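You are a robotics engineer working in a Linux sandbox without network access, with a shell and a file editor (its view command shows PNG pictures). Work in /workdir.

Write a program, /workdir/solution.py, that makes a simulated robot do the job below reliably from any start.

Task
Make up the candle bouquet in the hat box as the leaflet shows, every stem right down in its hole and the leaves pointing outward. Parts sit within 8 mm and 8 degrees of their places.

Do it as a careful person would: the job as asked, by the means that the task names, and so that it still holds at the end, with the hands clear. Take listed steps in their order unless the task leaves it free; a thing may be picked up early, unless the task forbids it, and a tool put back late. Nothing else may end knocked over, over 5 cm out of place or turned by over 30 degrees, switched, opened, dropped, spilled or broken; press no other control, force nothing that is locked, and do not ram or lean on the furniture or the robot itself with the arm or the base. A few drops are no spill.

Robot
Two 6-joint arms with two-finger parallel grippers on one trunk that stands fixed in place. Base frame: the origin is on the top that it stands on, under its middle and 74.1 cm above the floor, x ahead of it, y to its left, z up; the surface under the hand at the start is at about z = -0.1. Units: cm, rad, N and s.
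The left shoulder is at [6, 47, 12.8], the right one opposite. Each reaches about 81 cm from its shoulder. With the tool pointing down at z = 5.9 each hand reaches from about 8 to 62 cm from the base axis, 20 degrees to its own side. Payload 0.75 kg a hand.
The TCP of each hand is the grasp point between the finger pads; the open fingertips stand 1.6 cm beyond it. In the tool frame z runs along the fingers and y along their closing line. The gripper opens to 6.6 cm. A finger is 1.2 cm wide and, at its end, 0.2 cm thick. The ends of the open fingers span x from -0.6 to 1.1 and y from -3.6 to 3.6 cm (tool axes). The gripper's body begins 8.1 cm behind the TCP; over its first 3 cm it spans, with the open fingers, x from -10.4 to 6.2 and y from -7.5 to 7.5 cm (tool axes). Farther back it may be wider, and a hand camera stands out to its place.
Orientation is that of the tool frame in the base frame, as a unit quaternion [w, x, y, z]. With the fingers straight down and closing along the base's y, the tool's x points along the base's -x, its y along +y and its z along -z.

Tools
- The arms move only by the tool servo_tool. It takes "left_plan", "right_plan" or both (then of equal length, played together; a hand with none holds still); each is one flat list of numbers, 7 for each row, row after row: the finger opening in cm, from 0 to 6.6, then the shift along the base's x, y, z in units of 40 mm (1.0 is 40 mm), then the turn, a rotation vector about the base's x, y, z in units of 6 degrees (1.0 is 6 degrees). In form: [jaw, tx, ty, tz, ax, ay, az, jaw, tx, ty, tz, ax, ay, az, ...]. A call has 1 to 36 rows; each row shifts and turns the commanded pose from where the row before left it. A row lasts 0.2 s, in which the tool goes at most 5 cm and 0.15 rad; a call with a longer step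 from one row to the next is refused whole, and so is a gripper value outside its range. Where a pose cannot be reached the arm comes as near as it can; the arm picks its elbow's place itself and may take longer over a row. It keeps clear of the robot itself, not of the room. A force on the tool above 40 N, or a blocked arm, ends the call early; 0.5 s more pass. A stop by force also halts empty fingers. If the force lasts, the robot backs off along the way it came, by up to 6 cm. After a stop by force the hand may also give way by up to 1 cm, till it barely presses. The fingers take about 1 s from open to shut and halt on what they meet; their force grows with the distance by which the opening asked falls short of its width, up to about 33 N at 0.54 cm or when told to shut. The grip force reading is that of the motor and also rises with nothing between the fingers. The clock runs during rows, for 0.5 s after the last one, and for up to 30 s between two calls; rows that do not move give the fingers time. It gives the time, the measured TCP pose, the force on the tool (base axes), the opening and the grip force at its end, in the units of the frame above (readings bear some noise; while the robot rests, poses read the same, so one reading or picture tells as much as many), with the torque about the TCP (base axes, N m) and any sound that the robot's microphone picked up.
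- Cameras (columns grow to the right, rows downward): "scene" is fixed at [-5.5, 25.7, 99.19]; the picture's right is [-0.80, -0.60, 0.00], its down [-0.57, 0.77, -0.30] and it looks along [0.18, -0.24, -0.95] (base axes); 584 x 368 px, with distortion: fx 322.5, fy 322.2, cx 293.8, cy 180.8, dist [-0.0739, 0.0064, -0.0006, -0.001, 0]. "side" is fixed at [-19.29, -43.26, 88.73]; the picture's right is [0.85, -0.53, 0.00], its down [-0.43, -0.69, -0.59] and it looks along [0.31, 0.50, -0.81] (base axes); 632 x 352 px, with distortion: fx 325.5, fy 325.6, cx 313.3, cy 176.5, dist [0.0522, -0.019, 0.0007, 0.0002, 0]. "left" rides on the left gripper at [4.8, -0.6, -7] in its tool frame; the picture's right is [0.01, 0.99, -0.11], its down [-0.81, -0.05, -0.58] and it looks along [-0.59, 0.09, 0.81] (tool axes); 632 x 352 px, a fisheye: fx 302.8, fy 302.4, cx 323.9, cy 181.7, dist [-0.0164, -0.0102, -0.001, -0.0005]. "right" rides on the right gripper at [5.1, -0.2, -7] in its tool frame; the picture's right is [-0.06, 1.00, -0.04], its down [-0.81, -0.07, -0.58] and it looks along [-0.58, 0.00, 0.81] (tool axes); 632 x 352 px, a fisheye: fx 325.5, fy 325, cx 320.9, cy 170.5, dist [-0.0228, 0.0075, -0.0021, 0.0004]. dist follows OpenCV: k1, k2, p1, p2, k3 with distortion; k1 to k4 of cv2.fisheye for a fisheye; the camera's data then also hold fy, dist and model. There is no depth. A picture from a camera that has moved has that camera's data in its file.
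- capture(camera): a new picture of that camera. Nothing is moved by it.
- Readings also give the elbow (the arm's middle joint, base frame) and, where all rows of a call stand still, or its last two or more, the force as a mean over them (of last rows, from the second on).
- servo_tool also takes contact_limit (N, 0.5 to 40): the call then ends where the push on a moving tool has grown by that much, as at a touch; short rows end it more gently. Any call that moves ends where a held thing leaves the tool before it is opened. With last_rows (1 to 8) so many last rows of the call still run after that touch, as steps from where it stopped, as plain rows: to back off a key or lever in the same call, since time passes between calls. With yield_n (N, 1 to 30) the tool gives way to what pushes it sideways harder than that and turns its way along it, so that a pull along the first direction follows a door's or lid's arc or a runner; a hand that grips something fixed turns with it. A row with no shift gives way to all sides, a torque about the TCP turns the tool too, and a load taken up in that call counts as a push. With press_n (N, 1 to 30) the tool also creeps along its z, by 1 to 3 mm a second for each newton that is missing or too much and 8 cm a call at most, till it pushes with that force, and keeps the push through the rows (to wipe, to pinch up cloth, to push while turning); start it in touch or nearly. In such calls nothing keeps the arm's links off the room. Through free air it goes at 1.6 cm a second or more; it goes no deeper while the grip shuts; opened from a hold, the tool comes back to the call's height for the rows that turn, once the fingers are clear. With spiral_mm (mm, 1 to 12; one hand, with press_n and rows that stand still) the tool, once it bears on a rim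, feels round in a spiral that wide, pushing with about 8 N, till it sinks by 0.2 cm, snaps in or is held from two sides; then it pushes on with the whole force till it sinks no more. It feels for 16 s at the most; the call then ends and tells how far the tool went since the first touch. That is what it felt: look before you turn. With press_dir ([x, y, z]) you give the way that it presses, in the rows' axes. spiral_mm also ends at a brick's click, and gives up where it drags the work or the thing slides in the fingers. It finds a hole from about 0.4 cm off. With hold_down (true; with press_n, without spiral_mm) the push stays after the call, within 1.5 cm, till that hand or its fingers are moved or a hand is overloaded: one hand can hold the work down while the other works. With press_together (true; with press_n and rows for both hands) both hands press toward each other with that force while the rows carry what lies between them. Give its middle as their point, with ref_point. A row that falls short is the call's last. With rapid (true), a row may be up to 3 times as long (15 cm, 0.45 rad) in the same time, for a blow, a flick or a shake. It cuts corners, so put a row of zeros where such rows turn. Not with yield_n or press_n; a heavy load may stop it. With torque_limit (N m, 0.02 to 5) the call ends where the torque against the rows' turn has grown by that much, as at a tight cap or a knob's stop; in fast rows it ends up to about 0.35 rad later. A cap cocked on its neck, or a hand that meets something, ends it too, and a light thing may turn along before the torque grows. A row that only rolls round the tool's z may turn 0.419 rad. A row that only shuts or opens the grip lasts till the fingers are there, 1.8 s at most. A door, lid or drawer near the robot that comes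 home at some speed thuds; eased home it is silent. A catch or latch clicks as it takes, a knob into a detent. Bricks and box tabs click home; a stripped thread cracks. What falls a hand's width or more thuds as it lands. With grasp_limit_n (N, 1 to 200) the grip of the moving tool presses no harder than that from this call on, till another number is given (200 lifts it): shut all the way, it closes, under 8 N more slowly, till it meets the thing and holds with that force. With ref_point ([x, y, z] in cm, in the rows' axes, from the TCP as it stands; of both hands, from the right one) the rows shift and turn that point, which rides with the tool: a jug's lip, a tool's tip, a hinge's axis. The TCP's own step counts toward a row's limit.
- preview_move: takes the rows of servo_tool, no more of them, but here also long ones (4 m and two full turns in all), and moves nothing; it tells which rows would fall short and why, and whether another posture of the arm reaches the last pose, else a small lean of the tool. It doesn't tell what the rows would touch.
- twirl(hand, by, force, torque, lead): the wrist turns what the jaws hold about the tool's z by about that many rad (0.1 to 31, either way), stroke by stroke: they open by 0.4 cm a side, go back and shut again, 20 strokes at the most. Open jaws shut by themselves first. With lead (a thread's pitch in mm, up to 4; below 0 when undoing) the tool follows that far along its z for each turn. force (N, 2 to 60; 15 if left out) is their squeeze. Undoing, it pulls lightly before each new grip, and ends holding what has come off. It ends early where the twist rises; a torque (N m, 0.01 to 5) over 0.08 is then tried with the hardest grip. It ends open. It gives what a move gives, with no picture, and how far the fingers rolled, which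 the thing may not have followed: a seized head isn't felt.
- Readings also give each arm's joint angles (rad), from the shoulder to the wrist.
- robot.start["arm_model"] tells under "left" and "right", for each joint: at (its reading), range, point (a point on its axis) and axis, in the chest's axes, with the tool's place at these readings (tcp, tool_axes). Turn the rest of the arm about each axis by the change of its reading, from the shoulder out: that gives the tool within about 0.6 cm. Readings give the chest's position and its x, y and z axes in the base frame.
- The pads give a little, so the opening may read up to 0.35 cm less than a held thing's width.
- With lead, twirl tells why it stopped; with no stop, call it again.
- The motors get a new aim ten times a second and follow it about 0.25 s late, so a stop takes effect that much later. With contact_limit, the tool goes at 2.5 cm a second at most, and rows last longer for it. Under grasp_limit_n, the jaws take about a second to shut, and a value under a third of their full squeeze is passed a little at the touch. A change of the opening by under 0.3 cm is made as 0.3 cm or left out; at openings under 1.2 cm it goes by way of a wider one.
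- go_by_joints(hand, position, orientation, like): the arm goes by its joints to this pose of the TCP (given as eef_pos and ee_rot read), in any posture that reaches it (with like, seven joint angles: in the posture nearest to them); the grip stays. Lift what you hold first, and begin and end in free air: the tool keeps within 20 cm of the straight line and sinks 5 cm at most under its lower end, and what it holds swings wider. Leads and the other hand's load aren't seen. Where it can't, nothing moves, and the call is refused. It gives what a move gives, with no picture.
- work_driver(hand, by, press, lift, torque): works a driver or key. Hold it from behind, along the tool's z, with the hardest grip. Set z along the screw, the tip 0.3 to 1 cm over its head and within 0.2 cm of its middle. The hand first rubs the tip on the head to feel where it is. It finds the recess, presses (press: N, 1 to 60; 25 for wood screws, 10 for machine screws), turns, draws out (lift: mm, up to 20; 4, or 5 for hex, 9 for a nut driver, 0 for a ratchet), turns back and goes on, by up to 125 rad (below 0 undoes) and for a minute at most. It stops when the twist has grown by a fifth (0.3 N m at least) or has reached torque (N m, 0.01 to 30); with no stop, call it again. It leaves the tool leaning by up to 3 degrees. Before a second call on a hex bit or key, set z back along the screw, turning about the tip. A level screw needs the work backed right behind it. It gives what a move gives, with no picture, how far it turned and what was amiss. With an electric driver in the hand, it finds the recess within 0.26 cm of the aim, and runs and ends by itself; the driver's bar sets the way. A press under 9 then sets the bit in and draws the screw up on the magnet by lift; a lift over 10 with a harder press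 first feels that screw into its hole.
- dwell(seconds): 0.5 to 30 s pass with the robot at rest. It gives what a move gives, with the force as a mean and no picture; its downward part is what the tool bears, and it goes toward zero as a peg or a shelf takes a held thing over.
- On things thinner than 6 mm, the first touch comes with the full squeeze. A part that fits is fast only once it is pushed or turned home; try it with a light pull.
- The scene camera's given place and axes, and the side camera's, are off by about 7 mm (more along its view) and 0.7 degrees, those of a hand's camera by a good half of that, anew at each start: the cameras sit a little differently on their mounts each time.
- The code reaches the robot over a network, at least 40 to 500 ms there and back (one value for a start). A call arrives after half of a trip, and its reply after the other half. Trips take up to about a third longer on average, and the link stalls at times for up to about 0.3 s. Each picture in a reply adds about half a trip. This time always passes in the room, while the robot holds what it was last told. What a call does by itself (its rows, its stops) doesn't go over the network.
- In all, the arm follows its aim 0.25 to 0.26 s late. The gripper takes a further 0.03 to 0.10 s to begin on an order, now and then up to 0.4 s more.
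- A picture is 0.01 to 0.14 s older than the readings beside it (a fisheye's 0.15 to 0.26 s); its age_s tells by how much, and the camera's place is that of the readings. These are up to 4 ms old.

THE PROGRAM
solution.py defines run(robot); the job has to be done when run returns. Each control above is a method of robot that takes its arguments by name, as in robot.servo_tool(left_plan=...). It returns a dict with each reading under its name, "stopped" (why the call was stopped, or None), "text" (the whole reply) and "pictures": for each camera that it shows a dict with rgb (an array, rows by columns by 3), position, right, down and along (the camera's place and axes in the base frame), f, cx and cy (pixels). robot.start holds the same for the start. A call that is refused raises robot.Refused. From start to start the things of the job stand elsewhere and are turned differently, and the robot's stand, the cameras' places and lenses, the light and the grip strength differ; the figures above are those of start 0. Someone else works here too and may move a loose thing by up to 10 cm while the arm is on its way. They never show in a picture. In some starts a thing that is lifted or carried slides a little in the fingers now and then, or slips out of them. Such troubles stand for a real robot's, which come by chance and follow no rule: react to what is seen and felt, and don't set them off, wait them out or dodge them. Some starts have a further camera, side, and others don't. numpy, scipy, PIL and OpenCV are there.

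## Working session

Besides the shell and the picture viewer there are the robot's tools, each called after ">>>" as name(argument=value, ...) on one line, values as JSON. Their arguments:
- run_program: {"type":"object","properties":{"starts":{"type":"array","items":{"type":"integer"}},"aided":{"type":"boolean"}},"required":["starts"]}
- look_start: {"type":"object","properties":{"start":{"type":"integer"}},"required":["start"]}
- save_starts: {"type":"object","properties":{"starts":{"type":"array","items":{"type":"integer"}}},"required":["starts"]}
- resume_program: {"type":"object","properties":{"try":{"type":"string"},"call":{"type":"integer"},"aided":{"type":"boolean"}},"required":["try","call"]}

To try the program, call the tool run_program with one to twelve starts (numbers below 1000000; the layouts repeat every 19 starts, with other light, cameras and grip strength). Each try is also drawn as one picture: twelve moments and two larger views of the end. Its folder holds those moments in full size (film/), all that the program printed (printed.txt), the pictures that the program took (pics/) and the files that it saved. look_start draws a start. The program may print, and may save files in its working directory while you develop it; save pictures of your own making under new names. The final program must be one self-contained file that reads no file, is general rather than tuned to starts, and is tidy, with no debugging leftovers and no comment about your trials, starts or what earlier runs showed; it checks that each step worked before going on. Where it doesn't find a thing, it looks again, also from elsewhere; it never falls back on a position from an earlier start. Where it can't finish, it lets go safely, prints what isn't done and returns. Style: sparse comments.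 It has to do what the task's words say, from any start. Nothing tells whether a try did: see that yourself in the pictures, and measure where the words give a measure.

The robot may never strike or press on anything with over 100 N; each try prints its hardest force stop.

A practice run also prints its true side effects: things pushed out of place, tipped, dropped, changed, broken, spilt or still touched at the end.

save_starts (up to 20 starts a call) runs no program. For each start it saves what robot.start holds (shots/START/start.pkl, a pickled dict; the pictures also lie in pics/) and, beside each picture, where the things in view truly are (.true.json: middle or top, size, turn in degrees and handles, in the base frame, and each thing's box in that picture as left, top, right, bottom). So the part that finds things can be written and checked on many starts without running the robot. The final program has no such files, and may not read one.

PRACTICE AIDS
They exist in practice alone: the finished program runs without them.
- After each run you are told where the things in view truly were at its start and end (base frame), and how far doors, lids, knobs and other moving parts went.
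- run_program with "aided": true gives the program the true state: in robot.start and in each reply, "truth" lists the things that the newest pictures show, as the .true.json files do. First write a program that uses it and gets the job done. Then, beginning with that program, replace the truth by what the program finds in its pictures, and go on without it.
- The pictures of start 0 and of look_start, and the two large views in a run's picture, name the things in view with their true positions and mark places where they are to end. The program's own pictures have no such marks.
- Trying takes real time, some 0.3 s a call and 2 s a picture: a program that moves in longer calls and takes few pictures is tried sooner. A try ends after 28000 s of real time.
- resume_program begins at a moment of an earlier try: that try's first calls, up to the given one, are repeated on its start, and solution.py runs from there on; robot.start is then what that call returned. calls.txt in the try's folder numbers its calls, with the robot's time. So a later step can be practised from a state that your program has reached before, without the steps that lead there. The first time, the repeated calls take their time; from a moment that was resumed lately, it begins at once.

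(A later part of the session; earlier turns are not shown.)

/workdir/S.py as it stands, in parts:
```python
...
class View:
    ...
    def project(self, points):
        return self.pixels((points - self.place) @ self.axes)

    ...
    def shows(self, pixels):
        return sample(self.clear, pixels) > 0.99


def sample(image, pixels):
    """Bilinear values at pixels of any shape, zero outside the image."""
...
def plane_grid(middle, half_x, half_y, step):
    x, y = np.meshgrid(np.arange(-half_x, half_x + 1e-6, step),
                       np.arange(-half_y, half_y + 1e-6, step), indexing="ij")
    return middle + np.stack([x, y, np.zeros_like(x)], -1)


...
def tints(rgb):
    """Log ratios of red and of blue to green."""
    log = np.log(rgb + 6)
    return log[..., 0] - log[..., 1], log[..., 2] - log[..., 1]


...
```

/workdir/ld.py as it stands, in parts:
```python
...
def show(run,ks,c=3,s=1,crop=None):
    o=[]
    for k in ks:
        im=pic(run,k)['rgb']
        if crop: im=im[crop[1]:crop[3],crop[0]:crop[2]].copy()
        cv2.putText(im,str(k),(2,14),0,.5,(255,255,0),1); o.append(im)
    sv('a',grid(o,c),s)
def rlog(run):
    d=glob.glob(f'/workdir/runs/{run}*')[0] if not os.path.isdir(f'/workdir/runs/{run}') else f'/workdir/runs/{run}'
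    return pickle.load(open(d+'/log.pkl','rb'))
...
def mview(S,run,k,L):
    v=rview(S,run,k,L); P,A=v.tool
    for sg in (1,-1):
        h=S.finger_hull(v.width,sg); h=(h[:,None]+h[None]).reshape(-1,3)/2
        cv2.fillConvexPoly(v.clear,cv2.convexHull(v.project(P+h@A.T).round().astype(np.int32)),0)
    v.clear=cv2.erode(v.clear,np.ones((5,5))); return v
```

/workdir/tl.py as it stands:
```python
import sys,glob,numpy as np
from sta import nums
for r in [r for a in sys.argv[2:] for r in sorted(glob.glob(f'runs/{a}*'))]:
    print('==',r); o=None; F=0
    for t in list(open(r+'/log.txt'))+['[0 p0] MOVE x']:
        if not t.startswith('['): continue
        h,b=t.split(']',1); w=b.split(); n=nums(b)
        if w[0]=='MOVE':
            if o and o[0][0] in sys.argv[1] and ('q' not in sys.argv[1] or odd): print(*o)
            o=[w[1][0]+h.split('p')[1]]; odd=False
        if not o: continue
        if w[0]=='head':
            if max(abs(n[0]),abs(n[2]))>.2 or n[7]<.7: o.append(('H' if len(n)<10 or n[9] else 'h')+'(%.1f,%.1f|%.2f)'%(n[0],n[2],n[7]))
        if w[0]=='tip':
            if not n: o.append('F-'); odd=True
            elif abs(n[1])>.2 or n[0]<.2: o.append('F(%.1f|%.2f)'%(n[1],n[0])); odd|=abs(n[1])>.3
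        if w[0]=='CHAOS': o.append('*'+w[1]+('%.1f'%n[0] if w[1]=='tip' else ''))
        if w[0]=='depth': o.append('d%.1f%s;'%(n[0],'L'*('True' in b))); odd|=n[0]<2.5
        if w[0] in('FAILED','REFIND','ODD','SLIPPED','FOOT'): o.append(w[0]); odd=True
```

>>> run_program(starts=[1007,1008,1009,1010,1011,1012,1013,1014,1015,1016,1022,1024])

```text
start 1007: the program ran to its end; ended at 965 s after 556 calls; force stops 0; side effects: none; picture: runs/020_start1007/film.png
truly, at the start (base frame, cm): hat box middle [19.3, 0.1, 3.3], turned -95.0 degrees; wax leaf middle [2.5, 25.4, 5.0], turned -180.0 degrees; wax leaf middle [2.5, 17.4, 5.0], turned -180.0 degrees; wax leaf middle [9.5, 25.4, 5.0], turned -180.0 degrees; wax leaf middle [0.7, -21.7, 5.0], turned 175.0 degrees; wax leaf middle [0.0, -29.7, 5.0], turned 175.0 degrees; stem rosebud middle [11.6, 17.4, 5.9], turned 60.0 degrees; stem rosebud middle [18.6, 25.4, 6.0], turned 101.0 degrees; stem rosebud middle [9.7, -22.4, 6.0], turned -169.0 degrees; stem rosebud middle [8.9, -30.4, 5.9], turned -143.0 degrees; stem rosebud middle [16.7, -23.2, 6.0], turned -63.0 degrees; stem rose middle [23.9, -23.7, 7.0], turned 86.0 degrees; stem rose middle [25.6, 25.7, 7.1], turned 143.0 degrees; stem rose middle [25.5, 17.6, 7.1], turned -164.0 degrees; stem rose middle [15.8, -31.1, 7.0], turned -111.0 degrees; stem rose middle [22.9, -31.9, 7.0], turned -58.0 degrees
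truly, at the end (base frame, cm): hat box middle [19.2, 0.0, 3.3], turned -96.0 degrees; wax leaf middle [11.4, 6.9, 7.2], turned 140.0 degrees; wax leaf middle [10.3, -5.2, 7.2], turned -149.0 degrees; wax leaf middle [29.6, -0.9, 7.2], turned -3.0 degrees; wax leaf middle [21.3, -10.2, 7.2], turned -81.0 degrees; wax leaf middle [23.3, 9.6, 7.2], turned 69.0 degrees; stem rosebud middle [17.5, 7.8, 8.2], turned 58.0 degrees; stem rosebud middle [26.1, 4.0, 8.2], turned 15.0 degrees; stem rosebud middle [25.2, -5.3, 8.2], turned -146.0 degrees; stem rosebud middle [16.0, -7.5, 8.2], turned 50.0 degrees; stem rosebud middle [11.0, 0.8, 8.2], turned -139.0 degrees; stem rose middle [24.2, -0.6, 9.3], turned -154.0 degrees; stem rose middle [21.4, 4.9, 9.3], turned 75.0 degrees; stem rose middle [15.5, 3.4, 9.3], turned -146.0 degrees; stem rose middle [14.8, -2.8, 9.3], turned 14.0 degrees; stem rose middle [20.2, -5.1, 9.3], turned -99.0 degrees
Every stem is in its hole.

start 1008: the program ran to its end; ended at 890 s after 582 calls; force stops 0; side effects: none; picture: runs/020_start1008/film.png
truly, at the start (base frame, cm): hat box middle [18.9, 4.3, 3.2], turned -84.0 degrees; wax leaf middle [1.5, 29.6, 4.8], turned -175.0 degrees; wax leaf middle [2.1, 21.6, 4.8], turned -175.0 degrees; wax leaf middle [8.5, 30.1, 4.8], turned -175.0 degrees; wax leaf middle [0.3, -25.2, 4.8], turned -166.0 degrees; wax leaf middle [2.2, -33.0, 4.8], turned -166.0 degrees; stem rosebud middle [11.3, 22.4, 5.8], turned 99.0 degrees; stem rosebud middle [17.6, 31.0, 5.8], turned 135.0 degrees; stem rosebud middle [9.1, -23.0, 5.8], turned -175.0 degrees; stem rosebud middle [11.1, -30.9, 5.8], turned -61.0 degrees; stem rosebud middle [16.0, -21.4, 5.8], turned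 -44.0 degrees; stem rose middle [18.3, 23.0, 6.9], turned 76.0 degrees; stem rose middle [24.5, 31.6, 6.9], turned 157.0 degrees; stem rose middle [25.4, 23.4, 6.9], turned -126.0 degrees; stem rose middle [17.7, -29.3, 6.9], turned -94.0 degrees; stem rose middle [24.7, -27.5, 6.9], turned -44.0 degrees
truly, at the end (base frame, cm): hat box middle [18.9, 4.3, 3.2], turned -84.0 degrees; wax leaf middle [21.0, 14.4, 7.1], turned 78.0 degrees; wax leaf middle [9.9, 9.5, 7.1], turned 150.0 degrees; wax leaf middle [23.1, -5.2, 7.1], turned -65.0 degrees; wax leaf middle [11.2, -2.8, 7.1], turned -136.0 degrees; wax leaf middle [29.2, 5.4, 7.1], turned 6.0 degrees; stem rosebud middle [15.6, 11.7, 8.0], turned 119.0 degrees; stem rosebud middle [24.8, 9.6, 8.0], turned -84.0 degrees; stem rosebud middle [10.7, 3.4, 8.0], turned 162.0 degrees; stem rosebud middle [25.8, 0.2, 8.0], turned -135.0 degrees; stem rosebud middle [17.2, -3.5, 8.0], turned -39.0 degrees; stem rose middle [19.9, 9.3, 9.1], turned 15.0 degrees; stem rose middle [24.1, 4.7, 9.1], turned 52.0 degrees; stem rose middle [14.5, 6.7, 9.1], turned -102.0 degrees; stem rose middle [21.1, -0.6, 9.1], turned 81.0 degrees; stem rose middle [15.1, 0.9, 9.1], turned -47.0 degrees
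Every stem is in its hole.

start 1009: the program ran to its end; ended at 1589 s after 794 calls; force stops 0; side effects: none; picture: runs/020_start1009/film.png
truly, at the start (base frame, cm): hat box middle [20.5, 3.2, 3.0], turned -60.0 degrees; wax leaf middle [1.2, 26.4, 4.7], turned -177.0 degrees; wax leaf middle [1.7, 18.4, 4.7], turned -177.0 degrees; wax leaf middle [8.2, 26.8, 4.7], turned -177.0 degrees; wax leaf middle [2.9, -22.7, 4.7], turned -171.0 degrees; wax leaf middle [4.1, -30.6, 4.7], turned -171.0 degrees; stem rosebud middle [10.9, 19.0, 5.6], turned 93.0 degrees; stem rosebud middle [17.3, 27.4, 5.6], turned -160.0 degrees; stem rosebud middle [11.8, -21.2, 5.6], turned -155.0 degrees; stem rosebud middle [13.0, -29.2, 5.6], turned -102.0 degrees; stem rosebud middle [18.8, -20.4, 5.6], turned -49.0 degrees; stem rose middle [17.9, 19.5, 6.7], turned 93.0 degrees; stem rose middle [24.3, 27.9, 6.7], turned 146.0 degrees; stem rose middle [24.6, 19.9, 6.7], turned -161.0 degrees; stem rose middle [19.9, -28.2, 6.7], turned -102.0 degrees; stem rose middle [27.0, -27.0, 6.7], turned -18.0 degrees
truly, at the end (base frame, cm): hat box middle [20.4, 3.2, 3.0], turned -61.0 degrees; wax leaf middle [29.4, 8.3, 6.9], turned 31.0 degrees; wax leaf middle [10.1, 4.5, 6.9], turned 173.0 degrees; wax leaf middle [16.0, -6.2, 6.9], turned -117.0 degrees; wax leaf middle [28.0, -3.8, 6.9], turned -43.0 degrees; wax leaf middle [18.2, 13.4, 6.9], turned 103.0 degrees; stem rosebud middle [14.5, 8.7, 7.8], turned 123.0 degrees; stem rosebud middle [17.2, 27.3, 5.6], turned -157.0 degrees; stem rosebud middle [11.8, -21.2, 5.6], turned -156.0 degrees; stem rosebud middle [13.0, -29.2, 5.6], turned -103.0 degrees; stem rosebud middle [18.8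, -20.3, 5.6], turned -50.0 degrees; stem rose middle [19.4, 8.2, 8.9], turned 57.0 degrees; stem rose middle [25.1, 5.8, 8.9], turned 39.0 degrees; stem rose middle [15.1, 3.8, 8.9], turned -111.0 degrees; stem rose middle [18.1, -1.6, 8.9], turned -30.0 degrees; stem rose middle [24.1, -0.4, 8.9], turned 81.0 degrees
Stopped: the holes of the box aren't to be seen.
Not done: the bouquet lacks bud, bud, bud, bud.

start 1010: the program ran to its end; ended at 954 s after 564 calls; force stops 0; side effects: none; picture: runs/020_start1010/film.png
truly, at the start (base frame, cm): hat box middle [18.5, -6.0, 3.1], turned -89.0 degrees; wax leaf middle [-2.7, 27.0, 4.7], turned -169.0 degrees; wax leaf middle [-1.2, 19.1, 4.7], turned -169.0 degrees; wax leaf middle [4.1, 28.3, 4.7], turned -169.0 degrees; wax leaf middle [-0.5, -23.3, 4.7], turned 179.0 degrees; wax leaf middle [-0.6, -31.3, 4.7], turned 179.0 degrees; stem rosebud middle [7.6, 20.9, 5.7], turned 101.0 degrees; stem rosebud middle [13.1, 30.1, 5.7], turned 154.0 degrees; stem rosebud middle [8.6, -23.6, 5.7], turned 159.0 degrees; stem rosebud middle [8.6, -31.5, 5.7], turned -112.0 degrees; stem rosebud middle [15.6, -23.7, 5.7], turned -53.0 degrees; stem rose middle [14.7, 22.3, 6.8], turned 89.0 degrees; stem rose middle [20.0, 31.5, 6.8], turned 174.0 degrees; stem rose middle [21.3, 23.6, 6.8], turned -170.0 degrees; stem rose middle [15.4, -31.6, 6.8], turned -112.0 degrees; stem rose middle [22.4, -31.8, 6.8], turned -59.0 degrees
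truly, at the end (base frame, cm): hat box middle [18.4, -5.9, 3.1], turned -89.0 degrees; wax leaf middle [21.6, 4.0, 6.9], turned 71.0 degrees; wax leaf middle [9.9, 0.0, 6.9], turned 148.0 degrees; wax leaf middle [28.8, -5.9, 6.9], turned -1.0 degrees; wax leaf middle [10.1, -12.1, 6.9], turned -145.0 degrees; wax leaf middle [21.7, -15.8, 6.9], turned -74.0 degrees; stem rosebud middle [15.9, 1.7, 7.9], turned 124.0 degrees; stem rosebud middle [24.9, -1.1, 7.9], turned -75.0 degrees; stem rosebud middle [25.1, -10.6, 7.9], turned -85.0 degrees; stem rosebud middle [16.0, -13.7, 7.9], turned 85.0 degrees; stem rosebud middle [10.2, -6.1, 7.9], turned -128.0 degrees; stem rose middle [14.1, -2.8, 9.0], turned 134.0 degrees; stem rose middle [23.7, -5.7, 9.0], turned -149.0 degrees; stem rose middle [19.9, -0.8, 9.0], turned 117.0 degrees; stem rose middle [20.1, -10.7, 9.0], turned 89.0 degrees; stem rose middle [14.4, -9.2, 9.0], turned -171.0 degrees
Every stem is in its hole.

start 1011: the program ran to its end; ended at 1000 s after 581 calls; force stops 0; side effects: none; picture: runs/020_start1011/film.png
truly, at the start (base frame, cm): hat box middle [19.5, -5.0, 2.7], turned -86.0 degrees; wax leaf middle [7.2, 26.9, 4.3], turned 171.0 degrees; wax leaf middle [6.0, 19.0, 4.3], turned 171.0 degrees; wax leaf middle [14.1, 25.9, 4.3], turned 171.0 degrees; wax leaf middle [-0.2, -24.2, 4.3], turned 175.0 degrees; wax leaf middle [-0.9, -32.2, 4.3], turned 175.0 degrees; stem rosebud middle [14.9, 17.6, 5.3], turned 81.0 degrees; stem rosebud middle [23.1, 24.4, 5.3], turned 134.0 degrees; stem rosebud middle [8.8, -25.2, 5.3], turned -119.0 degrees; stem rosebud middle [8.0, -33.0, 5.3], turned -116.0 degrees; stem rosebud middle [15.9, -25.7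, 5.3], turned -34.0 degrees; stem rose middle [21.8, 16.5, 6.4], turned 81.0 degrees; stem rose middle [30.1, 23.6, 6.4], turned 134.0 degrees; stem rose middle [28.9, 15.4, 6.4], turned -172.0 degrees; stem rose middle [15.0, -33.5, 6.4], turned -90.0 degrees; stem rose middle [22.0, -34.4, 6.4], turned -44.0 degrees
truly, at the end (base frame, cm): hat box middle [19.4, -5.0, 2.7], turned -86.0 degrees; wax leaf middle [10.6, 0.5, 6.6], turned 148.0 degrees; wax leaf middle [22.0, 5.1, 6.6], turned 76.0 degrees; wax leaf middle [29.8, -4.3, 6.6], turned 4.0 degrees; wax leaf middle [11.4, -11.6, 6.6], turned -141.0 degrees; wax leaf middle [23.2, -14.7, 6.5], turned -71.0 degrees; stem rosebud middle [16.4, 2.4, 7.5], turned 82.0 degrees; stem rosebud middle [25.6, 0.1, 7.5], turned 55.0 degrees; stem rosebud middle [11.4, -5.6, 7.5], turned -109.0 degrees; stem rosebud middle [17.4, -12.9, 7.5], turned 27.0 degrees; stem rosebud middle [26.3, -9.3, 7.5], turned -17.0 degrees; stem rose middle [24.5, -4.6, 8.6], turned 4.0 degrees; stem rose middle [20.6, 0.2, 8.6], turned 64.0 degrees; stem rose middle [15.1, -2.4, 8.6], turned -151.0 degrees; stem rose middle [15.3, -8.4, 8.6], turned 46.0 degrees; stem rose middle [21.2, -10.0, 8.6], turned -116.0 degrees
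Every stem is in its hole.

start 1012: the program ran to its end; ended at 920 s after 553 calls; force stops 0; side effects: none; picture: runs/020_start1012/film.png
truly, at the start (base frame, cm): hat box middle [18.4, 2.4, 3.0], turned -81.0 degrees; wax leaf middle [-0.2, 25.1, 4.7], turned -167.0 degrees; wax leaf middle [1.6, 17.3, 4.7], turned -167.0 degrees; wax leaf middle [6.7, 26.7, 4.7], turned -167.0 degrees; wax leaf middle [7.2, -24.0, 4.7], turned -173.0 degrees; wax leaf middle [8.1, -32.0, 4.7], turned -173.0 degrees; stem rosebud middle [10.4, 19.3, 5.7], turned 63.0 degrees; stem rosebud middle [15.5, 28.9, 5.7], turned 165.0 degrees; stem rosebud middle [16.2, -22.8, 5.7], turned -170.0 degrees; stem rosebud middle [17.3, -30.9, 5.7], turned -104.0 degrees; stem rosebud middle [23.2, -22.3, 5.6], turned -41.0 degrees; stem rose middle [17.3, 20.9, 6.7], turned 79.0 degrees; stem rose middle [22.4, 30.1, 6.7], turned -175.0 degrees; stem rose middle [24.0, 22.6, 6.7], turned -151.0 degrees; stem rose middle [24.0, -30.2, 6.8], turned -104.0 degrees; stem rose middle [31.2, -29.4, 6.8], turned -51.0 degrees
truly, at the end (base frame, cm): hat box middle [18.3, 2.4, 3.0], turned -81.0 degrees; wax leaf middle [19.9, 12.6, 6.9], turned 82.0 degrees; wax leaf middle [9.1, 7.1, 6.9], turned 155.0 degrees; wax leaf middle [23.0, -6.9, 6.9], turned -64.0 degrees; wax leaf middle [10.9, -4.9, 6.9], turned -138.0 degrees; wax leaf middle [28.6, 3.8, 6.9], turned 6.0 degrees; stem rosebud middle [14.8, 9.6, 7.9], turned 73.0 degrees; stem rosebud middle [24.0, 8.1, 7.9], turned -148.0 degrees; stem rosebud middle [25.4, -1.2, 7.9], turned -80.0 degrees; stem rosebud middle [10.3, 1.0, 7.9], turned 81.0 degrees; stem rosebud middle [17.0, -5.6, 7.9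], turned -12.0 degrees; stem rose middle [19.3, 7.6, 9.0], turned 11.0 degrees; stem rose middle [23.5, 3.2, 9.0], turned -5.0 degrees; stem rose middle [13.6, 4.8, 9.0], turned -132.0 degrees; stem rose middle [14.5, -1.2, 9.0], turned -95.0 degrees; stem rose middle [20.7, -2.2, 9.0], turned 30.0 degrees
Every stem is in its hole.

start 1013: the program ran to its end; ended at 852 s after 547 calls; force stops 0; side effects: none; picture: runs/020_start1013/film.png
truly, at the start (base frame, cm): hat box middle [19.7, -3.0, 2.5], turned -78.0 degrees; wax leaf middle [7.1, 29.5, 4.2], turned 174.0 degrees; wax leaf middle [6.3, 21.5, 4.2], turned 175.0 degrees; wax leaf middle [14.0, 28.8, 4.2], turned 175.0 degrees; wax leaf middle [1.5, -20.1, 4.2], turned 177.0 degrees; wax leaf middle [1.1, -28.1, 4.2], turned 177.0 degrees; stem rosebud middle [15.3, 20.7, 5.1], turned 85.0 degrees; stem rosebud middle [23.1, 27.8, 5.1], turned 138.0 degrees; stem rosebud middle [10.5, -20.5, 5.1], turned -167.0 degrees; stem rosebud middle [10.0, -28.5, 5.1], turned -108.0 degrees; stem rosebud middle [17.5, -21.0, 5.1], turned -74.0 degrees; stem rose middle [22.2, 19.9, 6.2], turned 85.0 degrees; stem rose middle [30.2, 27.4, 6.2], turned 138.0 degrees; stem rose middle [29.4, 19.2, 6.2], turned -169.0 degrees; stem rose middle [17.0, -28.9, 6.2], turned -114.0 degrees; stem rose middle [24.0, -29.4, 6.2], turned -61.0 degrees
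truly, at the end (base frame, cm): hat box middle [19.7, -3.0, 2.5], turned -78.0 degrees; wax leaf middle [29.8, -0.9, 6.4], turned 12.0 degrees; wax leaf middle [20.7, 7.3, 6.4], turned 86.0 degrees; wax leaf middle [10.2, 1.2, 6.4], turned 157.0 degrees; wax leaf middle [12.7, -10.7, 6.4], turned -131.0 degrees; wax leaf middle [24.7, -12.1, 6.4], turned -62.0 degrees; stem rosebud middle [15.6, 4.0, 7.3], turned 90.0 degrees; stem rosebud middle [25.1, 2.8, 7.3], turned 57.0 degrees; stem rosebud middle [11.6, -4.7, 7.3], turned 118.0 degrees; stem rosebud middle [18.9, -11.1, 7.3], turned 54.0 degrees; stem rosebud middle [27.1, -6.4, 7.3], turned 18.0 degrees; stem rose middle [20.1, 2.2, 8.4], turned 39.0 degrees; stem rose middle [24.9, -2.0, 8.4], turned 4.0 degrees; stem rose middle [15.0, -1.0, 8.4], turned -143.0 degrees; stem rose middle [16.1, -6.7, 8.4], turned 12.0 degrees; stem rose middle [22.3, -7.7, 8.4], turned 16.0 degrees
Every stem is in its hole.

start 1014: the program ran to its end; ended at 1106 s after 591 calls; force stops 0; side effects: none; picture: runs/020_start1014/film.png
truly, at the start (base frame, cm): hat box middle [19.1, -1.5, 3.1], turned -87.0 degrees; wax leaf middle [-3.7, 26.6, 4.7], turned -172.0 degrees; wax leaf middle [-2.6, 18.6, 4.7], turned -171.0 degrees; wax leaf middle [3.2, 27.6, 4.7], turned -172.0 degrees; wax leaf middle [-0.1, -23.0, 4.7], turned -170.0 degrees; wax leaf middle [1.2, -30.9, 4.7], turned -170.0 degrees; stem rosebud middle [6.3, 20.0, 5.7], turned 98.0 degrees; stem rosebud middle [12.2, 28.8, 5.7], turned -173.0 degrees; stem rosebud middle [8.7, -21.4, 5.7], turned -132.0 degrees; stem rosebud middle [10.3, -29.3, 5.7], turned -101.0 degrees; stem rosebud middle [15.7, -20.4, 5.7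], turned -48.0 degrees; stem rose middle [13.4, 21.1, 6.8], turned 98.0 degrees; stem rose middle [19.2, 30.1, 6.8], turned 165.0 degrees; stem rose middle [20.2, 22.0, 6.8], turned -156.0 degrees; stem rose middle [17.0, -28.2, 6.8], turned -98.0 degrees; stem rose middle [23.9, -27.1, 6.8], turned -48.0 degrees
truly, at the end (base frame, cm): hat box middle [19.0, -1.6, 3.1], turned -87.0 degrees; wax leaf middle [10.2, 4.0, 6.9], turned 149.0 degrees; wax leaf middle [10.9, -8.1, 6.9], turned -143.0 degrees; wax leaf middle [29.3, -1.0, 6.9], turned 4.0 degrees; wax leaf middle [22.6, -11.3, 6.9], turned -72.0 degrees; wax leaf middle [21.6, 8.5, 6.9], turned 76.0 degrees; stem rosebud middle [16.1, 5.9, 7.9], turned 112.0 degrees; stem rosebud middle [25.2, 3.5, 7.9], turned -96.0 degrees; stem rosebud middle [25.8, -5.8, 7.9], turned -70.0 degrees; stem rosebud middle [17.0, -9.5, 7.9], turned 56.0 degrees; stem rosebud middle [10.8, -2.0, 7.9], turned -113.0 degrees; stem rose middle [20.4, 3.3, 9.0], turned 31.0 degrees; stem rose middle [24.3, -1.2, 9.0], turned 145.0 degrees; stem rose middle [14.5, 1.3, 9.0], turned -137.0 degrees; stem rose middle [20.9, -6.6, 9.0], turned 64.0 degrees; stem rose middle [14.9, -5.0, 9.0], turned -48.0 degrees
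Every stem is in its hole.

start 1015: the program ran to its end; ended at 927 s after 576 calls; force stops 0; side effects: none; picture: runs/020_start1015/film.png
truly, at the start (base frame, cm): hat box middle [20.0, -1.5, 3.1], turned -115.0 degrees; wax leaf middle [2.0, 27.9, 4.7], turned -178.0 degrees; wax leaf middle [2.3, 19.9, 4.7], turned -178.0 degrees; wax leaf middle [9.0, 28.2, 4.7], turned -178.0 degrees; wax leaf middle [-0.1, -21.8, 4.7], turned 169.0 degrees; wax leaf middle [-1.6, -29.6, 4.7], turned 169.0 degrees; stem rosebud middle [11.5, 20.3, 5.7], turned 105.0 degrees; stem rosebud middle [18.1, 28.5, 5.7], turned 106.0 degrees; stem rosebud middle [8.8, -23.6, 5.7], turned 151.0 degrees; stem rosebud middle [7.4, -31.3, 5.7], turned -83.0 degrees; stem rosebud middle [15.6, -24.9, 5.7], turned -60.0 degrees; stem rose middle [18.5, 20.7, 6.8], turned 92.0 degrees; stem rose middle [25.1, 29.0, 6.8], turned 145.0 degrees; stem rose middle [25.3, 20.9, 6.8], turned -162.0 degrees; stem rose middle [14.0, -32.7, 6.8], turned -108.0 degrees; stem rose middle [20.9, -34.0, 6.8], turned -69.0 degrees
truly, at the end (base frame, cm): hat box middle [19.8, -1.4, 3.1], turned -116.0 degrees; wax leaf middle [18.4, -11.7, 6.9], turned -97.0 degrees; wax leaf middle [27.0, 6.2, 6.9], turned 48.0 degrees; wax leaf middle [9.6, -3.2, 6.9], turned -169.0 degrees; wax leaf middle [14.8, 7.8, 6.9], turned 121.0 degrees; wax leaf middle [29.2, -5.8, 6.9], turned -24.0 degrees; stem rosebud middle [27.8, 0.0, 7.9], turned 7.0 degrees; stem rosebud middle [20.9, 6.6, 7.9], turned -24.0 degrees; stem rosebud middle [23.6, -8.6, 7.9], turned 130.0 degrees; stem rosebud middle [14.2, -7.3, 7.9], turned 34.0 degrees; stem rosebud middle [12.4, 2.1, 7.9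], turned 166.0 degrees; stem rose middle [17.3, 3.4, 9.0], turned 74.0 degrees; stem rose middle [14.6, -2.3, 9.0], turned -161.0 degrees; stem rose middle [23.5, 2.5, 9.0], turned 121.0 degrees; stem rose middle [18.9, -6.5, 9.0], turned 126.0 degrees; stem rose middle [24.4, -3.6, 9.0], turned -114.0 degrees
Every stem is in its hole.

start 1016: the program ran to its end; ended at 1026 s after 572 calls; force stops 0; side effects: none; picture: runs/020_start1016/film.png
truly, at the start (base frame, cm): hat box middle [16.2, -4.6, 2.4], turned -97.0 degrees; wax leaf middle [1.1, 26.1, 4.1], turned -179.0 degrees; wax leaf middle [1.2, 18.1, 4.1], turned -179.0 degrees; wax leaf middle [8.1, 26.2, 4.1], turned -179.0 degrees; wax leaf middle [-0.6, -21.5, 4.1], turned 178.0 degrees; wax leaf middle [-0.9, -29.5, 4.1], turned 178.0 degrees; stem rosebud middle [10.4, 18.3, 5.0], turned 86.0 degrees; stem rosebud middle [17.2, 26.2, 5.0], turned 144.0 degrees; stem rosebud middle [8.4, -21.8, 5.0], turned 159.0 degrees; stem rosebud middle [8.1, -29.7, 5.0], turned -113.0 degrees; stem rosebud middle [15.4, -22.0, 5.0], turned -60.0 degrees; stem rose middle [17.2, 18.3, 6.1], turned 91.0 degrees; stem rose middle [24.3, 26.4, 6.1], turned 144.0 degrees; stem rose middle [24.2, 18.4, 6.1], turned -163.0 degrees; stem rose middle [15.1, -29.9, 6.1], turned -113.0 degrees; stem rose middle [22.2, -30.2, 6.1], turned -60.0 degrees
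truly, at the end (base frame, cm): hat box middle [16.2, -4.5, 2.4], turned -98.0 degrees; wax leaf middle [8.6, 2.6, 6.3], turned 139.0 degrees; wax leaf middle [20.6, 4.9, 6.3], turned 67.0 degrees; wax leaf middle [7.0, -9.4, 6.3], turned -152.0 degrees; wax leaf middle [26.4, -6.0, 6.3], turned -8.0 degrees; wax leaf middle [17.9, -14.8, 6.3], turned -82.0 degrees; stem rosebud middle [23.3, -0.7, 7.2], turned 10.0 degrees; stem rosebud middle [14.8, 3.5, 7.2], turned 79.0 degrees; stem rosebud middle [22.1, -10.1, 7.2], turned -152.0 degrees; stem rosebud middle [12.6, -11.9, 7.2], turned 24.0 degrees; stem rosebud middle [8.1, -3.5, 7.2], turned -142.0 degrees; stem rose middle [11.5, -6.9, 8.3], turned 148.0 degrees; stem rose middle [12.6, -0.9, 8.3], turned 144.0 degrees; stem rose middle [18.5, 0.3, 8.3], turned 126.0 degrees; stem rose middle [17.2, -9.7, 8.3], turned 82.0 degrees; stem rose middle [21.5, -5.3, 8.3], turned 98.0 degrees
Every stem is in its hole.

start 1022: the program ran to its end; ended at 985 s after 581 calls; force stops 0; side effects: none; picture: runs/020_start1022/film.png
truly, at the start (base frame, cm): hat box middle [21.4, 3.4, 2.8], turned -80.0 degrees; wax leaf middle [-0.1, 28.9, 4.4], turned -165.0 degrees; wax leaf middle [1.9, 21.2, 4.4], turned -165.0 degrees; wax leaf middle [6.7, 30.7, 4.4], turned -165.0 degrees; wax leaf middle [3.4, -20.6, 4.4], turned -172.0 degrees; wax leaf middle [4.6, -28.5, 4.4], turned -172.0 degrees; stem rosebud middle [10.8, 23.6, 5.4], turned 105.0 degrees; stem rosebud middle [15.5, 33.1, 5.4], turned 158.0 degrees; stem rosebud middle [12.6, -19.4, 5.4], turned -114.0 degrees; stem rosebud middle [13.4, -27.2, 5.4], turned -125.0 degrees; stem rosebud middle [19.3, -18.4, 5.4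], turned -50.0 degrees; stem rose middle [17.4, 25.3, 6.5], turned 75.0 degrees; stem rose middle [22.2, 34.9, 6.5], turned 158.0 degrees; stem rose middle [24.4, 26.9, 6.5], turned 174.0 degrees; stem rose middle [20.4, -26.2, 6.5], turned -103.0 degrees; stem rose middle [27.4, -25.4, 6.5], turned -50.0 degrees
truly, at the end (base frame, cm): hat box middle [21.3, 3.2, 2.8], turned -80.0 degrees; wax leaf middle [22.6, 13.5, 6.6], turned 83.0 degrees; wax leaf middle [12.0, 7.8, 6.6], turned 151.0 degrees; wax leaf middle [31.5, 5.0, 6.6], turned 10.0 degrees; wax leaf middle [26.1, -6.0, 6.6], turned -63.0 degrees; wax leaf middle [13.9, -4.2, 6.6], turned -139.0 degrees; stem rosebud middle [26.8, 9.1, 7.6], turned 2.0 degrees; stem rosebud middle [17.5, 10.2, 7.6], turned -51.0 degrees; stem rosebud middle [13.2, 1.7, 7.6], turned 174.0 degrees; stem rosebud middle [20.1, -4.7, 7.6], turned 159.0 degrees; stem rosebud middle [28.7, -0.4, 7.6], turned 36.0 degrees; stem rose middle [21.8, 8.3, 8.7], turned 7.0 degrees; stem rose middle [16.7, 5.4, 8.7], turned 12.0 degrees; stem rose middle [26.2, 4.1, 8.7], turned 51.0 degrees; stem rose middle [17.6, -0.7, 8.7], turned -110.0 degrees; stem rose middle [23.6, -1.4, 8.7], turned 14.0 degrees
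Every stem is in its hole.

start 1024: the program ran to its end; ended at 909 s after 584 calls; force stops 0; side effects: none; picture: runs/020_start1024/film.png
truly, at the start (base frame, cm): hat box middle [18.0, -2.9, 3.0], turned -104.0 degrees; wax leaf middle [1.8, 29.2, 4.6], turned 171.0 degrees; wax leaf middle [0.6, 21.3, 4.6], turned 171.0 degrees; wax leaf middle [8.7, 28.1, 4.6], turned 171.0 degrees; wax leaf middle [0.1, -21.7, 4.6], turned 174.0 degrees; wax leaf middle [-0.7, -29.7, 4.6], turned 174.0 degrees; stem rosebud middle [9.4, 19.8, 5.6], turned 112.0 degrees; stem rosebud middle [17.8, 26.8, 5.6], turned 134.0 degrees; stem rosebud middle [9.1, -22.6, 5.6], turned -173.0 degrees; stem rosebud middle [8.5, -30.7, 5.6], turned -174.0 degrees; stem rosebud middle [16.1, -23.5, 5.6], turned -64.0 degrees; stem rose middle [16.6, 18.9, 6.7], turned 62.0 degrees; stem rose middle [24.7, 25.7, 6.7], turned 134.0 degrees; stem rose middle [23.2, 17.8, 6.7], turned 164.0 degrees; stem rose middle [15.2, -31.4, 6.7], turned -105.0 degrees; stem rose middle [22.2, -32.1, 6.7], turned -64.0 degrees
truly, at the end (base frame, cm): hat box middle [17.9, -2.9, 3.0], turned -103.0 degrees; wax leaf middle [28.1, -5.1, 6.8], turned -12.0 degrees; wax leaf middle [11.1, 5.0, 6.8], turned 131.0 degrees; wax leaf middle [23.3, 6.0, 6.8], turned 57.0 degrees; wax leaf middle [8.4, -6.9, 6.8], turned -157.0 degrees; wax leaf middle [18.8, -13.2, 6.8], turned -87.0 degrees; stem rosebud middle [25.3, 0.3, 7.8], turned 40.0 degrees; stem rosebud middle [17.2, 5.2, 7.8], turned 44.0 degrees; stem rosebud middle [23.3, -8.9, 7.8], turned -80.0 degrees; stem rosebud middle [13.7, -9.9, 7.8], turned 11.0 degrees; stem rosebud middle [9.9, -1.0, 7.8],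 turned -148.0 degrees; stem rose middle [14.7, 1.0, 8.9], turned 67.0 degrees; stem rose middle [20.7, 1.5, 8.9], turned 68.0 degrees; stem rose middle [13.0, -4.9, 8.9], turned -119.0 degrees; stem rose middle [18.3, -7.9, 8.9], turned 85.0 degrees; stem rose middle [22.8, -4.0, 8.9], turned -41.0 degrees
Every stem is in its hole.
```

```bash
cd /workdir; python tl.py lwrbq 020; grep -n "MOVE bud" runs/020_start1009/log.txt; awk '/MOVE bud/{c++} c>=1' runs/020_start1009/log.txt | grep -v "settle\| in " | cut -c1-170 | head -70
```

```text
== runs/020_start1007
r106 h(0.3,-0.1|0.82) F(0.3|0.25) H(-0.2,-0.7|0.84) d3.0;
== runs/020_start1008
== runs/020_start1009
b121 REFIND REFIND REFIND REFIND REFIND REFIND REFIND REFIND FAILED d3.0;
b175 REFIND REFIND REFIND REFIND REFIND REFIND REFIND REFIND FAILED d3.0;
b229 REFIND REFIND REFIND REFIND REFIND REFIND REFIND REFIND FAILED d3.0;
== runs/020_start1010
== runs/020_start1011
== runs/020_start1012
r97 H(-0.6,0.1|0.83) F(-0.4|0.40) d3.3;
b111 h(-0.1,-0.0|0.67) F(0.3|0.21) d3.1;
== runs/020_start1013
== runs/020_start1014
l54 h(-0.4,-0.2|0.39) d1.7;
== runs/020_start1015
== runs/020_start1016
l29 h(0.2,0.6|0.77) d1.6;
r79 H(0.1,0.0|0.69) F(-0.3|0.47) d3.4;
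== runs/020_start1022
r88 H(-0.5,-0.1|0.71) F(-0.3|0.62) d3.1;
b137 H(-0.6,0.4|0.42) F(0.5|0.38) F(0.5|0.39) h(-0.2,0.1|0.84) d3.5;
== runs/020_start1024
308:[404 p114] MOVE bud left slot 2 hole 12 cost 0.82 [ 10. 105.   0.]
331:[432 p121] MOVE bud left slot 5 hole 11 cost 0.9 [10. 45.  0.]
390:[549 p175] MOVE bud left slot 5 hole 11 cost 5.92 [10. 45.  0.]
450:[667 p229] MOVE bud left slot 5 hole 11 cost 10.93 [10. 45.  0.]
[404 p114] MOVE bud left slot 2 hole 12 cost 0.82 [ 10. 105.   0.]
[407 p115]    track 4 [0 2 4 7] [-0.05 -0.02] 0.09
[407 p115]    there 0.94
[411 p116]    track 3 [0 2 4] [ 0.02 -0.02] 0.09
[411 p116]    there 0.92
[414 p116]    width 2.16
[419 p118]    track 3 [12  7 11] [0.03 0.  ] 0.08
[419 p118]    rim 3.1
[422 p119]    head [-0.07 -0.01  0.1 ] [-0.04 -0.01  0.1  -0.01] 0.7 0.67 0
[422 p119]    track 2 [ 8 12] [-0.05 -0.01] 0.06
[422 p119]    tip 0.41 [-0.08 -0.05  0.01] [296.48  20.38]
[429 p120]    head [ 0.05 -0.01 -0.1 ] [ 0.   -0.01 -0.09  0.02] 0.77 0.58 0
[429 p120]    depth 3.3 False
[432 p121]    stands 0.93
[432 p121] MOVE bud left slot 5 hole 11 cost 0.9 [10. 45.  0.]
[435 p122]    track 7 [0 3 2 5 4 7 6] [-0.04  0.06] 0.13
[435 p122]    there 0.95
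[439 p123]    track 3 [2 5 6] [ 0.03 -0.  ] 0.08
[439 p123]    there 0.91
[443 p123]    width 2.2
[448 p125]    track 2 [11  6] [ 0.03 -0.  ] 0.08
[448 p125]    rim 7.55
[451 p127]    spot [20.5   3.    5.76] 0.44
[457 p130] REFIND box [22.34  3.83  5.76  0.54] [20.5   3.    5.76] [24.08  4.26  5.76  0.94]
[459 p131]    track 2 []  0.0
[459 p131]    rim 2.87
[462 p133]    spot [20.5   3.    5.76] 0.44
[468 p136] REFIND box [24.08  4.26  5.76  0.94] [20.5   3.    5.76] [24.29  4.24  5.76  0.91]
[468 p136] RETRY insert the holes of the box aren't to be seen
[470 p137]    track 2 []  0.0
[470 p137]    rim 2.86
[473 p139]    spot [20.5   3.    5.76] 0.44
[479 p142] REFIND box [24.29  4.24  5.76  0.91] [20.5   3.    5.76] [25.4   4.13  5.76  1.41]
[481 p143]    track 2 []  0.0
[481 p143]    rim 1.48
[484 p145]    spot [20.5   3.    5.76] 0.44
[490 p148] REFIND box [25.4   4.13  5.76  1.41] [20.5   3.    5.76] [24.1   4.1   5.76  0.94]
[490 p148] RETRY insert the holes of the box aren't to be seen
[492 p149]    track 1 []  0.0
[492 p149]    rim 3.13
[495 p151]    spot [20.5   3.    5.76] 0.44
[501 p154] REFIND box [24.1   4.1   5.76  0.94] [20.5   3.    5.76] [24.11  4.29  5.76  0.31]
[503 p155]    track 2 []  0.0
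[503 p155]    rim 9.07
[506 p157]    spot [20.5   3.    5.76] 0.44
[512 p160] REFIND box [24.11  4.29  5.76  0.31] [20.5   3.    5.76] [24.1   4.07  5.76  0.31]
[512 p160] RETRY insert the holes of the box aren't to be seen
[514 p161]    track 3 []  0.0
[514 p161]    rim 8.9
[517 p163]    spot [20.5   3.    5.76] 0.44
[523 p166] REFIND box [24.1   4.07  5.76  0.31] [20.5   3.    5.76] [24.3   4.06  5.76  0.28]
[525 p167]    track 2 []  0.0
[525 p167]    rim 8.9
[528 p169]    spot [20.5   3.    5.76] 0.44
[534 p172] REFIND box [24.3   4.06  5.76  0.28] [20.5   3.    5.76] [24.12  4.03  5.76  0.31]
[534 p172] FAILED the holes of the box aren't to be seen
[536 p173]    track 2 [5 6] [-0.08  0.1 ] 0.15
[539 p174]    head [-0.1  -0.01  0.  ] [-0.02 -0.01 -0.01 -0.03] 0.94 0.88 1
[539 p174]    track 3 [5 6] [ 0.04 -0.08] 0.13
[539 p174]    tip 0.73 [ 0.01  0.   -0.  ] [297.95  19.89]
[547 p175]    head [ 0.08 -0.01 -0.05] [ 0.01 -0.01 -0.04  0.03] 0.94 0.85 1
[547 p175]    depth 3.0 False
[549 p175] MOVE bud left slot 5 hole 11 cost 5.92 [10. 45.  0.]
[552 p176]    track 7 [0 3 2 5 4 7 6] [ 0. -0.] 0.07
[552 p176]    there 0.96
[556 p177]    track 3 [2 5 6] [0.01 0.02] 0.09
[556 p177]    there 0.96
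[559 p177]    width 2.2
[564 p179]    track 3 []  0.0
[564 p179]    rim 6.95
```

```bash
cd /workdir && grep -h "  rim" runs/020_start1009/log.txt | head -14 | tr '\n' ' '; for r in runs/020*; do echo; echo -n "$r: "; grep -h "  rim [0-9]" $r/log.txt | head -16 | awk '{printf "%s ", $4}'; done; python -c "
from ld import *
show('020_start1009',[118,125,128,129],2)"
```

```text
[73 p33]    rim 0.36 [102 p41]    rim 0.32 [140 p50]    rim 1.5 [171 p58]    rim 1.39 [215 p68]    rim 9.22 [248 p76]    rim 0.2 [276 p83]    rim 0.22 [303 p90]    rim 0.1 [333 p97]    rim 0.1 [361 p104]    rim 0.14 [388 p111]    rim 0.1 [419 p118]    rim 3.1 [448 p125]    rim 7.55 [459 p131]    rim 2.87 
runs/020_start1007: 0.32 0.3 0.28 0.22 0.32 0.1 0.14 0.1 0.22 0.14 0.32 0.1 0.22 0.36 0.1 0.14 
runs/020_start1008: 0.28 0.14 0.14 0.2 0.22 0.22 0.22 0.14 0.0 0.1 0.14 0.1 0.1 0.3 0.1 0.0 
runs/020_start1009: 0.36 0.32 1.5 1.39 9.22 0.2 0.22 0.1 0.1 0.14 0.1 3.1 7.55 2.87 2.86 1.48 
runs/020_start1010: 0.22 0.14 0.22 0.3 0.2 0.0 0.1 0.1 0.1 0.1 0.1 0.14 0.1 0.0 0.1 0.14 
runs/020_start1011: 0.22 0.22 0.2 0.2 0.28 0.1 0.14 0.2 0.1 0.14 0.0 0.0 0.14 0.14 0.14 0.1 
runs/020_start1012: 0.22 0.22 0.2 0.22 0.2 0.1 0.2 0.14 0.0 0.14 0.1 0.14 0.2 0.14 0.1 0.2 
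runs/020_start1013: 0.28 0.28 0.22 0.2 0.28 0.22 0.14 0.2 0.1 0.1 0.1 0.14 0.22 0.14 0.22 0.3 
runs/020_start1014: 0.22 0.2 0.22 0.22 0.22 0.1 0.1 0.14 0.1 0.2 0.0 0.22 0.28 0.22 0.22 0.1 
runs/020_start1015: 0.36 0.45 0.22 0.22 0.22 0.22 0.14 0.36 0.1 0.14 0.1 0.1 0.1 0.1 0.2 0.3 
runs/020_start1016: 0.2 0.3 0.32 0.2 0.28 0.14 0.1 0.14 0.14 0.1 0.14 0.1 0.14 0.22 0.32 0.32 
runs/020_start1022: 0.28 0.28 0.32 0.32 0.3 0.2 0.2 0.1 0.14 0.14 0.1 0.32 0.28 0.28 0.22 0.2 
runs/020_start1024: 0.28 0.36 0.2 0.22 0.3 0.1 0.1 0.14 0.1 0.1 0.2 0.1 0.1 0.14 0.14 0.22 
```

View /workdir/v/a.png

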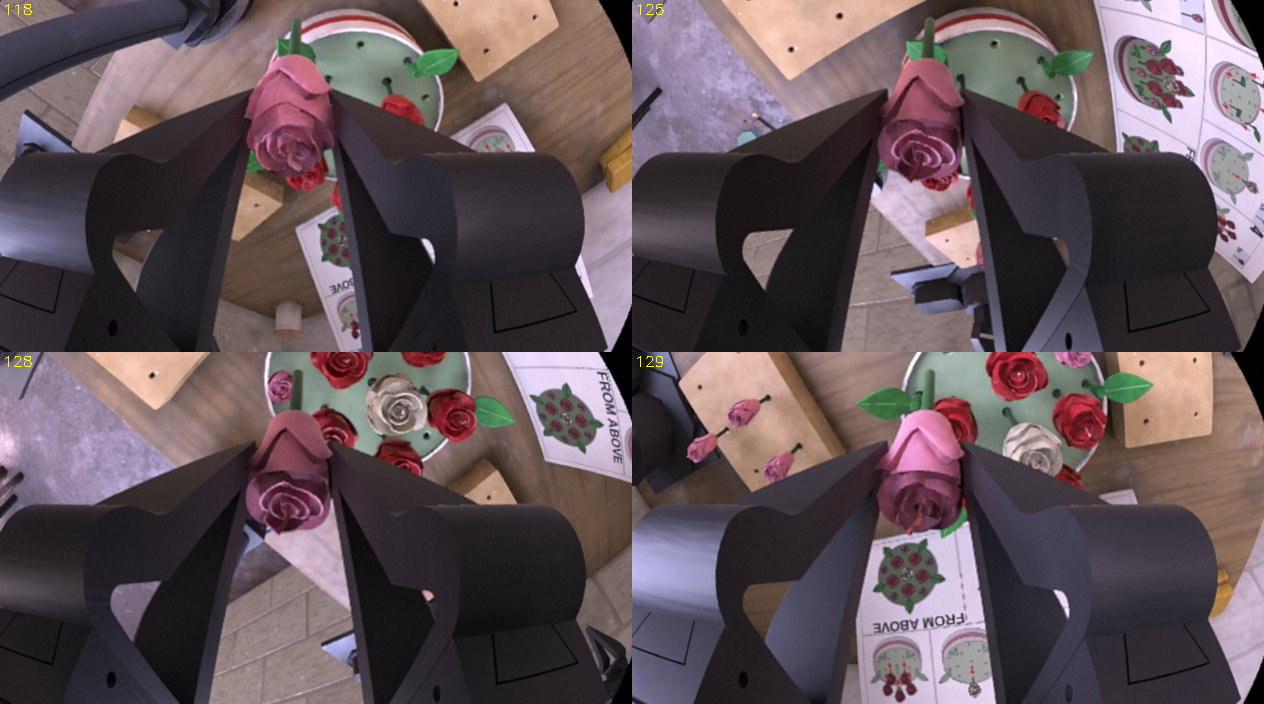

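```bash
cd /workdir && cat > tc.py <<'E'
import S,sys
from S import *
from ld import *
R=[r[5:] for a in sys.argv[1:] for r in sorted(glob.glob(f'runs/{a}*'))]
out=[]
for run in R:
    L=rlog(run); row=[]
    for t in [t for t in L['obj'] if t[0]=='cal']:
        side,err,bp,rp=t[2][:4]
        k=[r[0] for r in L['views'] if r[1]==side and r[0]<=t[1]]
        v=mview(S,run,k[-6],L); px=v.project(plane_grid(bp[:3],6,6,.5)); c=np.median(sample(v.rgb,px[v.shows(px)]),0)
        v=mview(S,run,k[-5],L); px=v.project(plane_grid(rp[:3],10,2,.5)); w=np.median(sample(v.rgb,px[v.shows(px)]),0)
        row+=[*tints(c),c[1],*tints(w),w[1]]; out.append(row[-6:])
    print(run.ljust(14),'%5.2f %5.2f %3.0f | %5.2f %5.2f %3.0f || %5.2f %5.2f %3.0f | %5.2f %5.2f %3.0f'%tuple(row[:12]))
O=np.array(out); print(O.mean(0),O.std(0),O.min(0),O.max(0),np.corrcoef(O.T)[[0,1],[3,4]])
E
python tc.py 015 016 017 020
```

```text
015_start10    -0.14 -0.18 153 |  0.22 -0.18 164 || -0.17 -0.19 138 |  0.19 -0.20 147
015_start11    -0.34 -0.18 157 |  0.03 -0.22 139 || -0.20 -0.15 143 |  0.20 -0.15 132
015_start8     -0.26 -0.27 166 |  0.12 -0.28 161 || -0.20 -0.22 150 |  0.15 -0.23 145
015_start9     -0.15 -0.22 157 |  0.15 -0.26 162 || -0.18 -0.18 115 |  0.15 -0.20 126
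016_start12    -0.18 -0.22 132 |  0.21 -0.22 138 || -0.22 -0.25 140 |  0.19 -0.22 133
016_start14    -0.30 -0.25 173 |  0.13 -0.23 143 || -0.28 -0.32 186 |  0.13 -0.31 134
016_start15    -0.18 -0.12 138 |  0.13 -0.22 148 || -0.20 -0.20 137 |  0.16 -0.25 138
016_start16    -0.16 -0.19 149 |  0.18 -0.18 170 || -0.17 -0.20 132 |  0.17 -0.19 142
017_start17    -0.20 -0.22 140 |  0.12 -0.24 170 || -0.16 -0.11 147 |  0.14 -0.15 148
017_start18    -0.17 -0.24 134 |  0.16 -0.24 128 || -0.24 -0.22 136 |  0.09 -0.21 136
017_start20    -0.12 -0.16 162 |  0.19 -0.21 174 || -0.23 -0.13 171 |  0.07 -0.19 166
017_start23    -0.19 -0.15 133 |  0.25 -0.19 130 || -0.13 -0.11 112 |  0.22 -0.13 136
017_start31    -0.17 -0.15 149 |  0.21 -0.17 155 || -0.13 -0.20 133 |  0.28 -0.21 134
017_start32    -0.16 -0.17 159 |  0.17 -0.23 148 || -0.25 -0.25 164 |  0.13 -0.34 118
017_start38    -0.19 -0.23 147 |  0.15 -0.27 162 || -0.23 -0.17 150 |  0.16 -0.27 154
017_start46    -0.17 -0.20 161 |  0.18 -0.21 170 || -0.12 -0.19 145 |  0.25 -0.13 131
020_start1007  -0.18 -0.25 171 |  0.19 -0.21 161 || -0.21 -0.16 138 |  0.16 -0.11 130
020_start1008  -0.28 -0.21 163 |  0.07 -0.21 168 || -0.19 -0.27 146 |  0.14 -0.26 158
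020_start1009  -0.10 -0.06 172 |  0.21 -0.11 165 || -0.23 -0.13 175 |  0.08 -0.20 133
020_start1010  -0.15 -0.18 156 |  0.17 -0.23 159 || -0.23 -0.24 125 |  0.07 -0.28 147
020_start1011  -0.28 -0.25 178 |  0.12 -0.24 174 || -0.27 -0.26 146 |  0.11 -0.23 150
020_start1012  -0.18 -0.19 179 |  0.19 -0.19 172 || -0.20 -0.24 164 |  0.16 -0.26 120
020_start1013  -0.22 -0.14 164 |  0.14 -0.17 163 || -0.14 -0.18 142 |  0.24 -0.15 122
020_start1014  -0.27 -0.17 149 |  0.12 -0.22 115 || -0.20 -0.22 160 |  0.15 -0.27 145
020_start1015  -0.24 -0.21 157 |  0.15 -0.24 132 || -0.10 -0.23 137 |  0.28 -0.25 124
020_start1016  -0.17 -0.14 162 |  0.16 -0.20 156 || -0.18 -0.18 155 |  0.16 -0.24 149
020_start1022  -0.13 -0.12 188 |  0.21 -0.23 168 || -0.20 -0.14 185 |  0.18 -0.24 173
020_start1024  -0.23 -0.23 207 |  0.18 -0.22 169 || -0.14 -0.18 169 |  0.26 -0.14 134
[ -0.19  -0.19 153.54   0.16  -0.22 147.64] [ 0.05  0.05 18.38  0.05  0.05 16.61] [ -0.34  -0.32 111.87   0.03  -0.34 115.  ] [ -0.1   -0.06 206.54   0.28  -0.11 174.35] [0.76 0.67]
```

```bash
cd /workdir && python - <<'E'
import S
from S import *
from ld import *
for run in ('020_start1009','016_start14'):
    L=rlog(run); bp={t[2][0]:t[2][2] for t in L['obj'] if t[0]=='cal'}
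    ks=[r[0] for r in L['views'] if r[1]=='left'][:8]
    for k in ks:
        v=mview(S,run,k,L); px=v.project(plane_grid(bp['left'][:3],4,4,.5)); c=np.median(sample(v.rgb,px[v.shows(px)]),0); print('%.2f %.2f %.0f |'%(*tints(c),c[1]),end=' ')
    print()
    for t in [t for t in L['obj'] if t[0]=='tip'][:14]:
        v=mview(S,run,t[1],L)
        if v.side!='left' or t[2][4][2]<5: continue
        px=v.project(plane_grid(bp['left'][:3],7,7,.3)); px=px[v.shows(px)&(px[...,1]<70)]; c=np.median(sample(v.rgb,px),0); print('%.2f %.2f %.0f |'%(*tints(c),c[1]),end=' ')
    print()
E
ls *.py
```

```text
-0.10 -0.07 160 | -0.10 -0.06 173 | -0.10 -0.06 178 | -0.10 -0.06 175 | -0.10 -0.06 174 | -0.10 -0.06 176 | -0.10 -0.06 194 | -0.10 -0.06 172 | 
-0.11 -0.06 188 | -0.10 -0.07 150 | -0.09 -0.06 177 | -0.09 -0.08 138 | -0.06 -0.06 159 | -0.05 -0.09 121 | -0.08 -0.07 146 | 
-0.30 -0.24 178 | -0.30 -0.24 176 | -0.31 -0.25 181 | -0.30 -0.25 186 | -0.31 -0.24 175 | -0.31 -0.25 167 | -0.30 -0.24 180 | -0.31 -0.25 172 | 
-0.29 -0.26 185 | -0.30 -0.26 173 | -0.33 -0.27 164 | -0.30 -0.28 149 | -0.30 -0.24 164 | -0.31 -0.25 161 | -0.27 -0.28 130 | -0.28 -0.28 111 | 
S.py
cam0.py
ed.py
lay.py
ld.py
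solution.py
sta.py
t1.py
t2.py
tc.py
tcmd.py
tf.py
th.py
tk.py
tk2.py
tl.py
tp.py
tq.py
tr.py
ts.py
tt.py
tw.py
```

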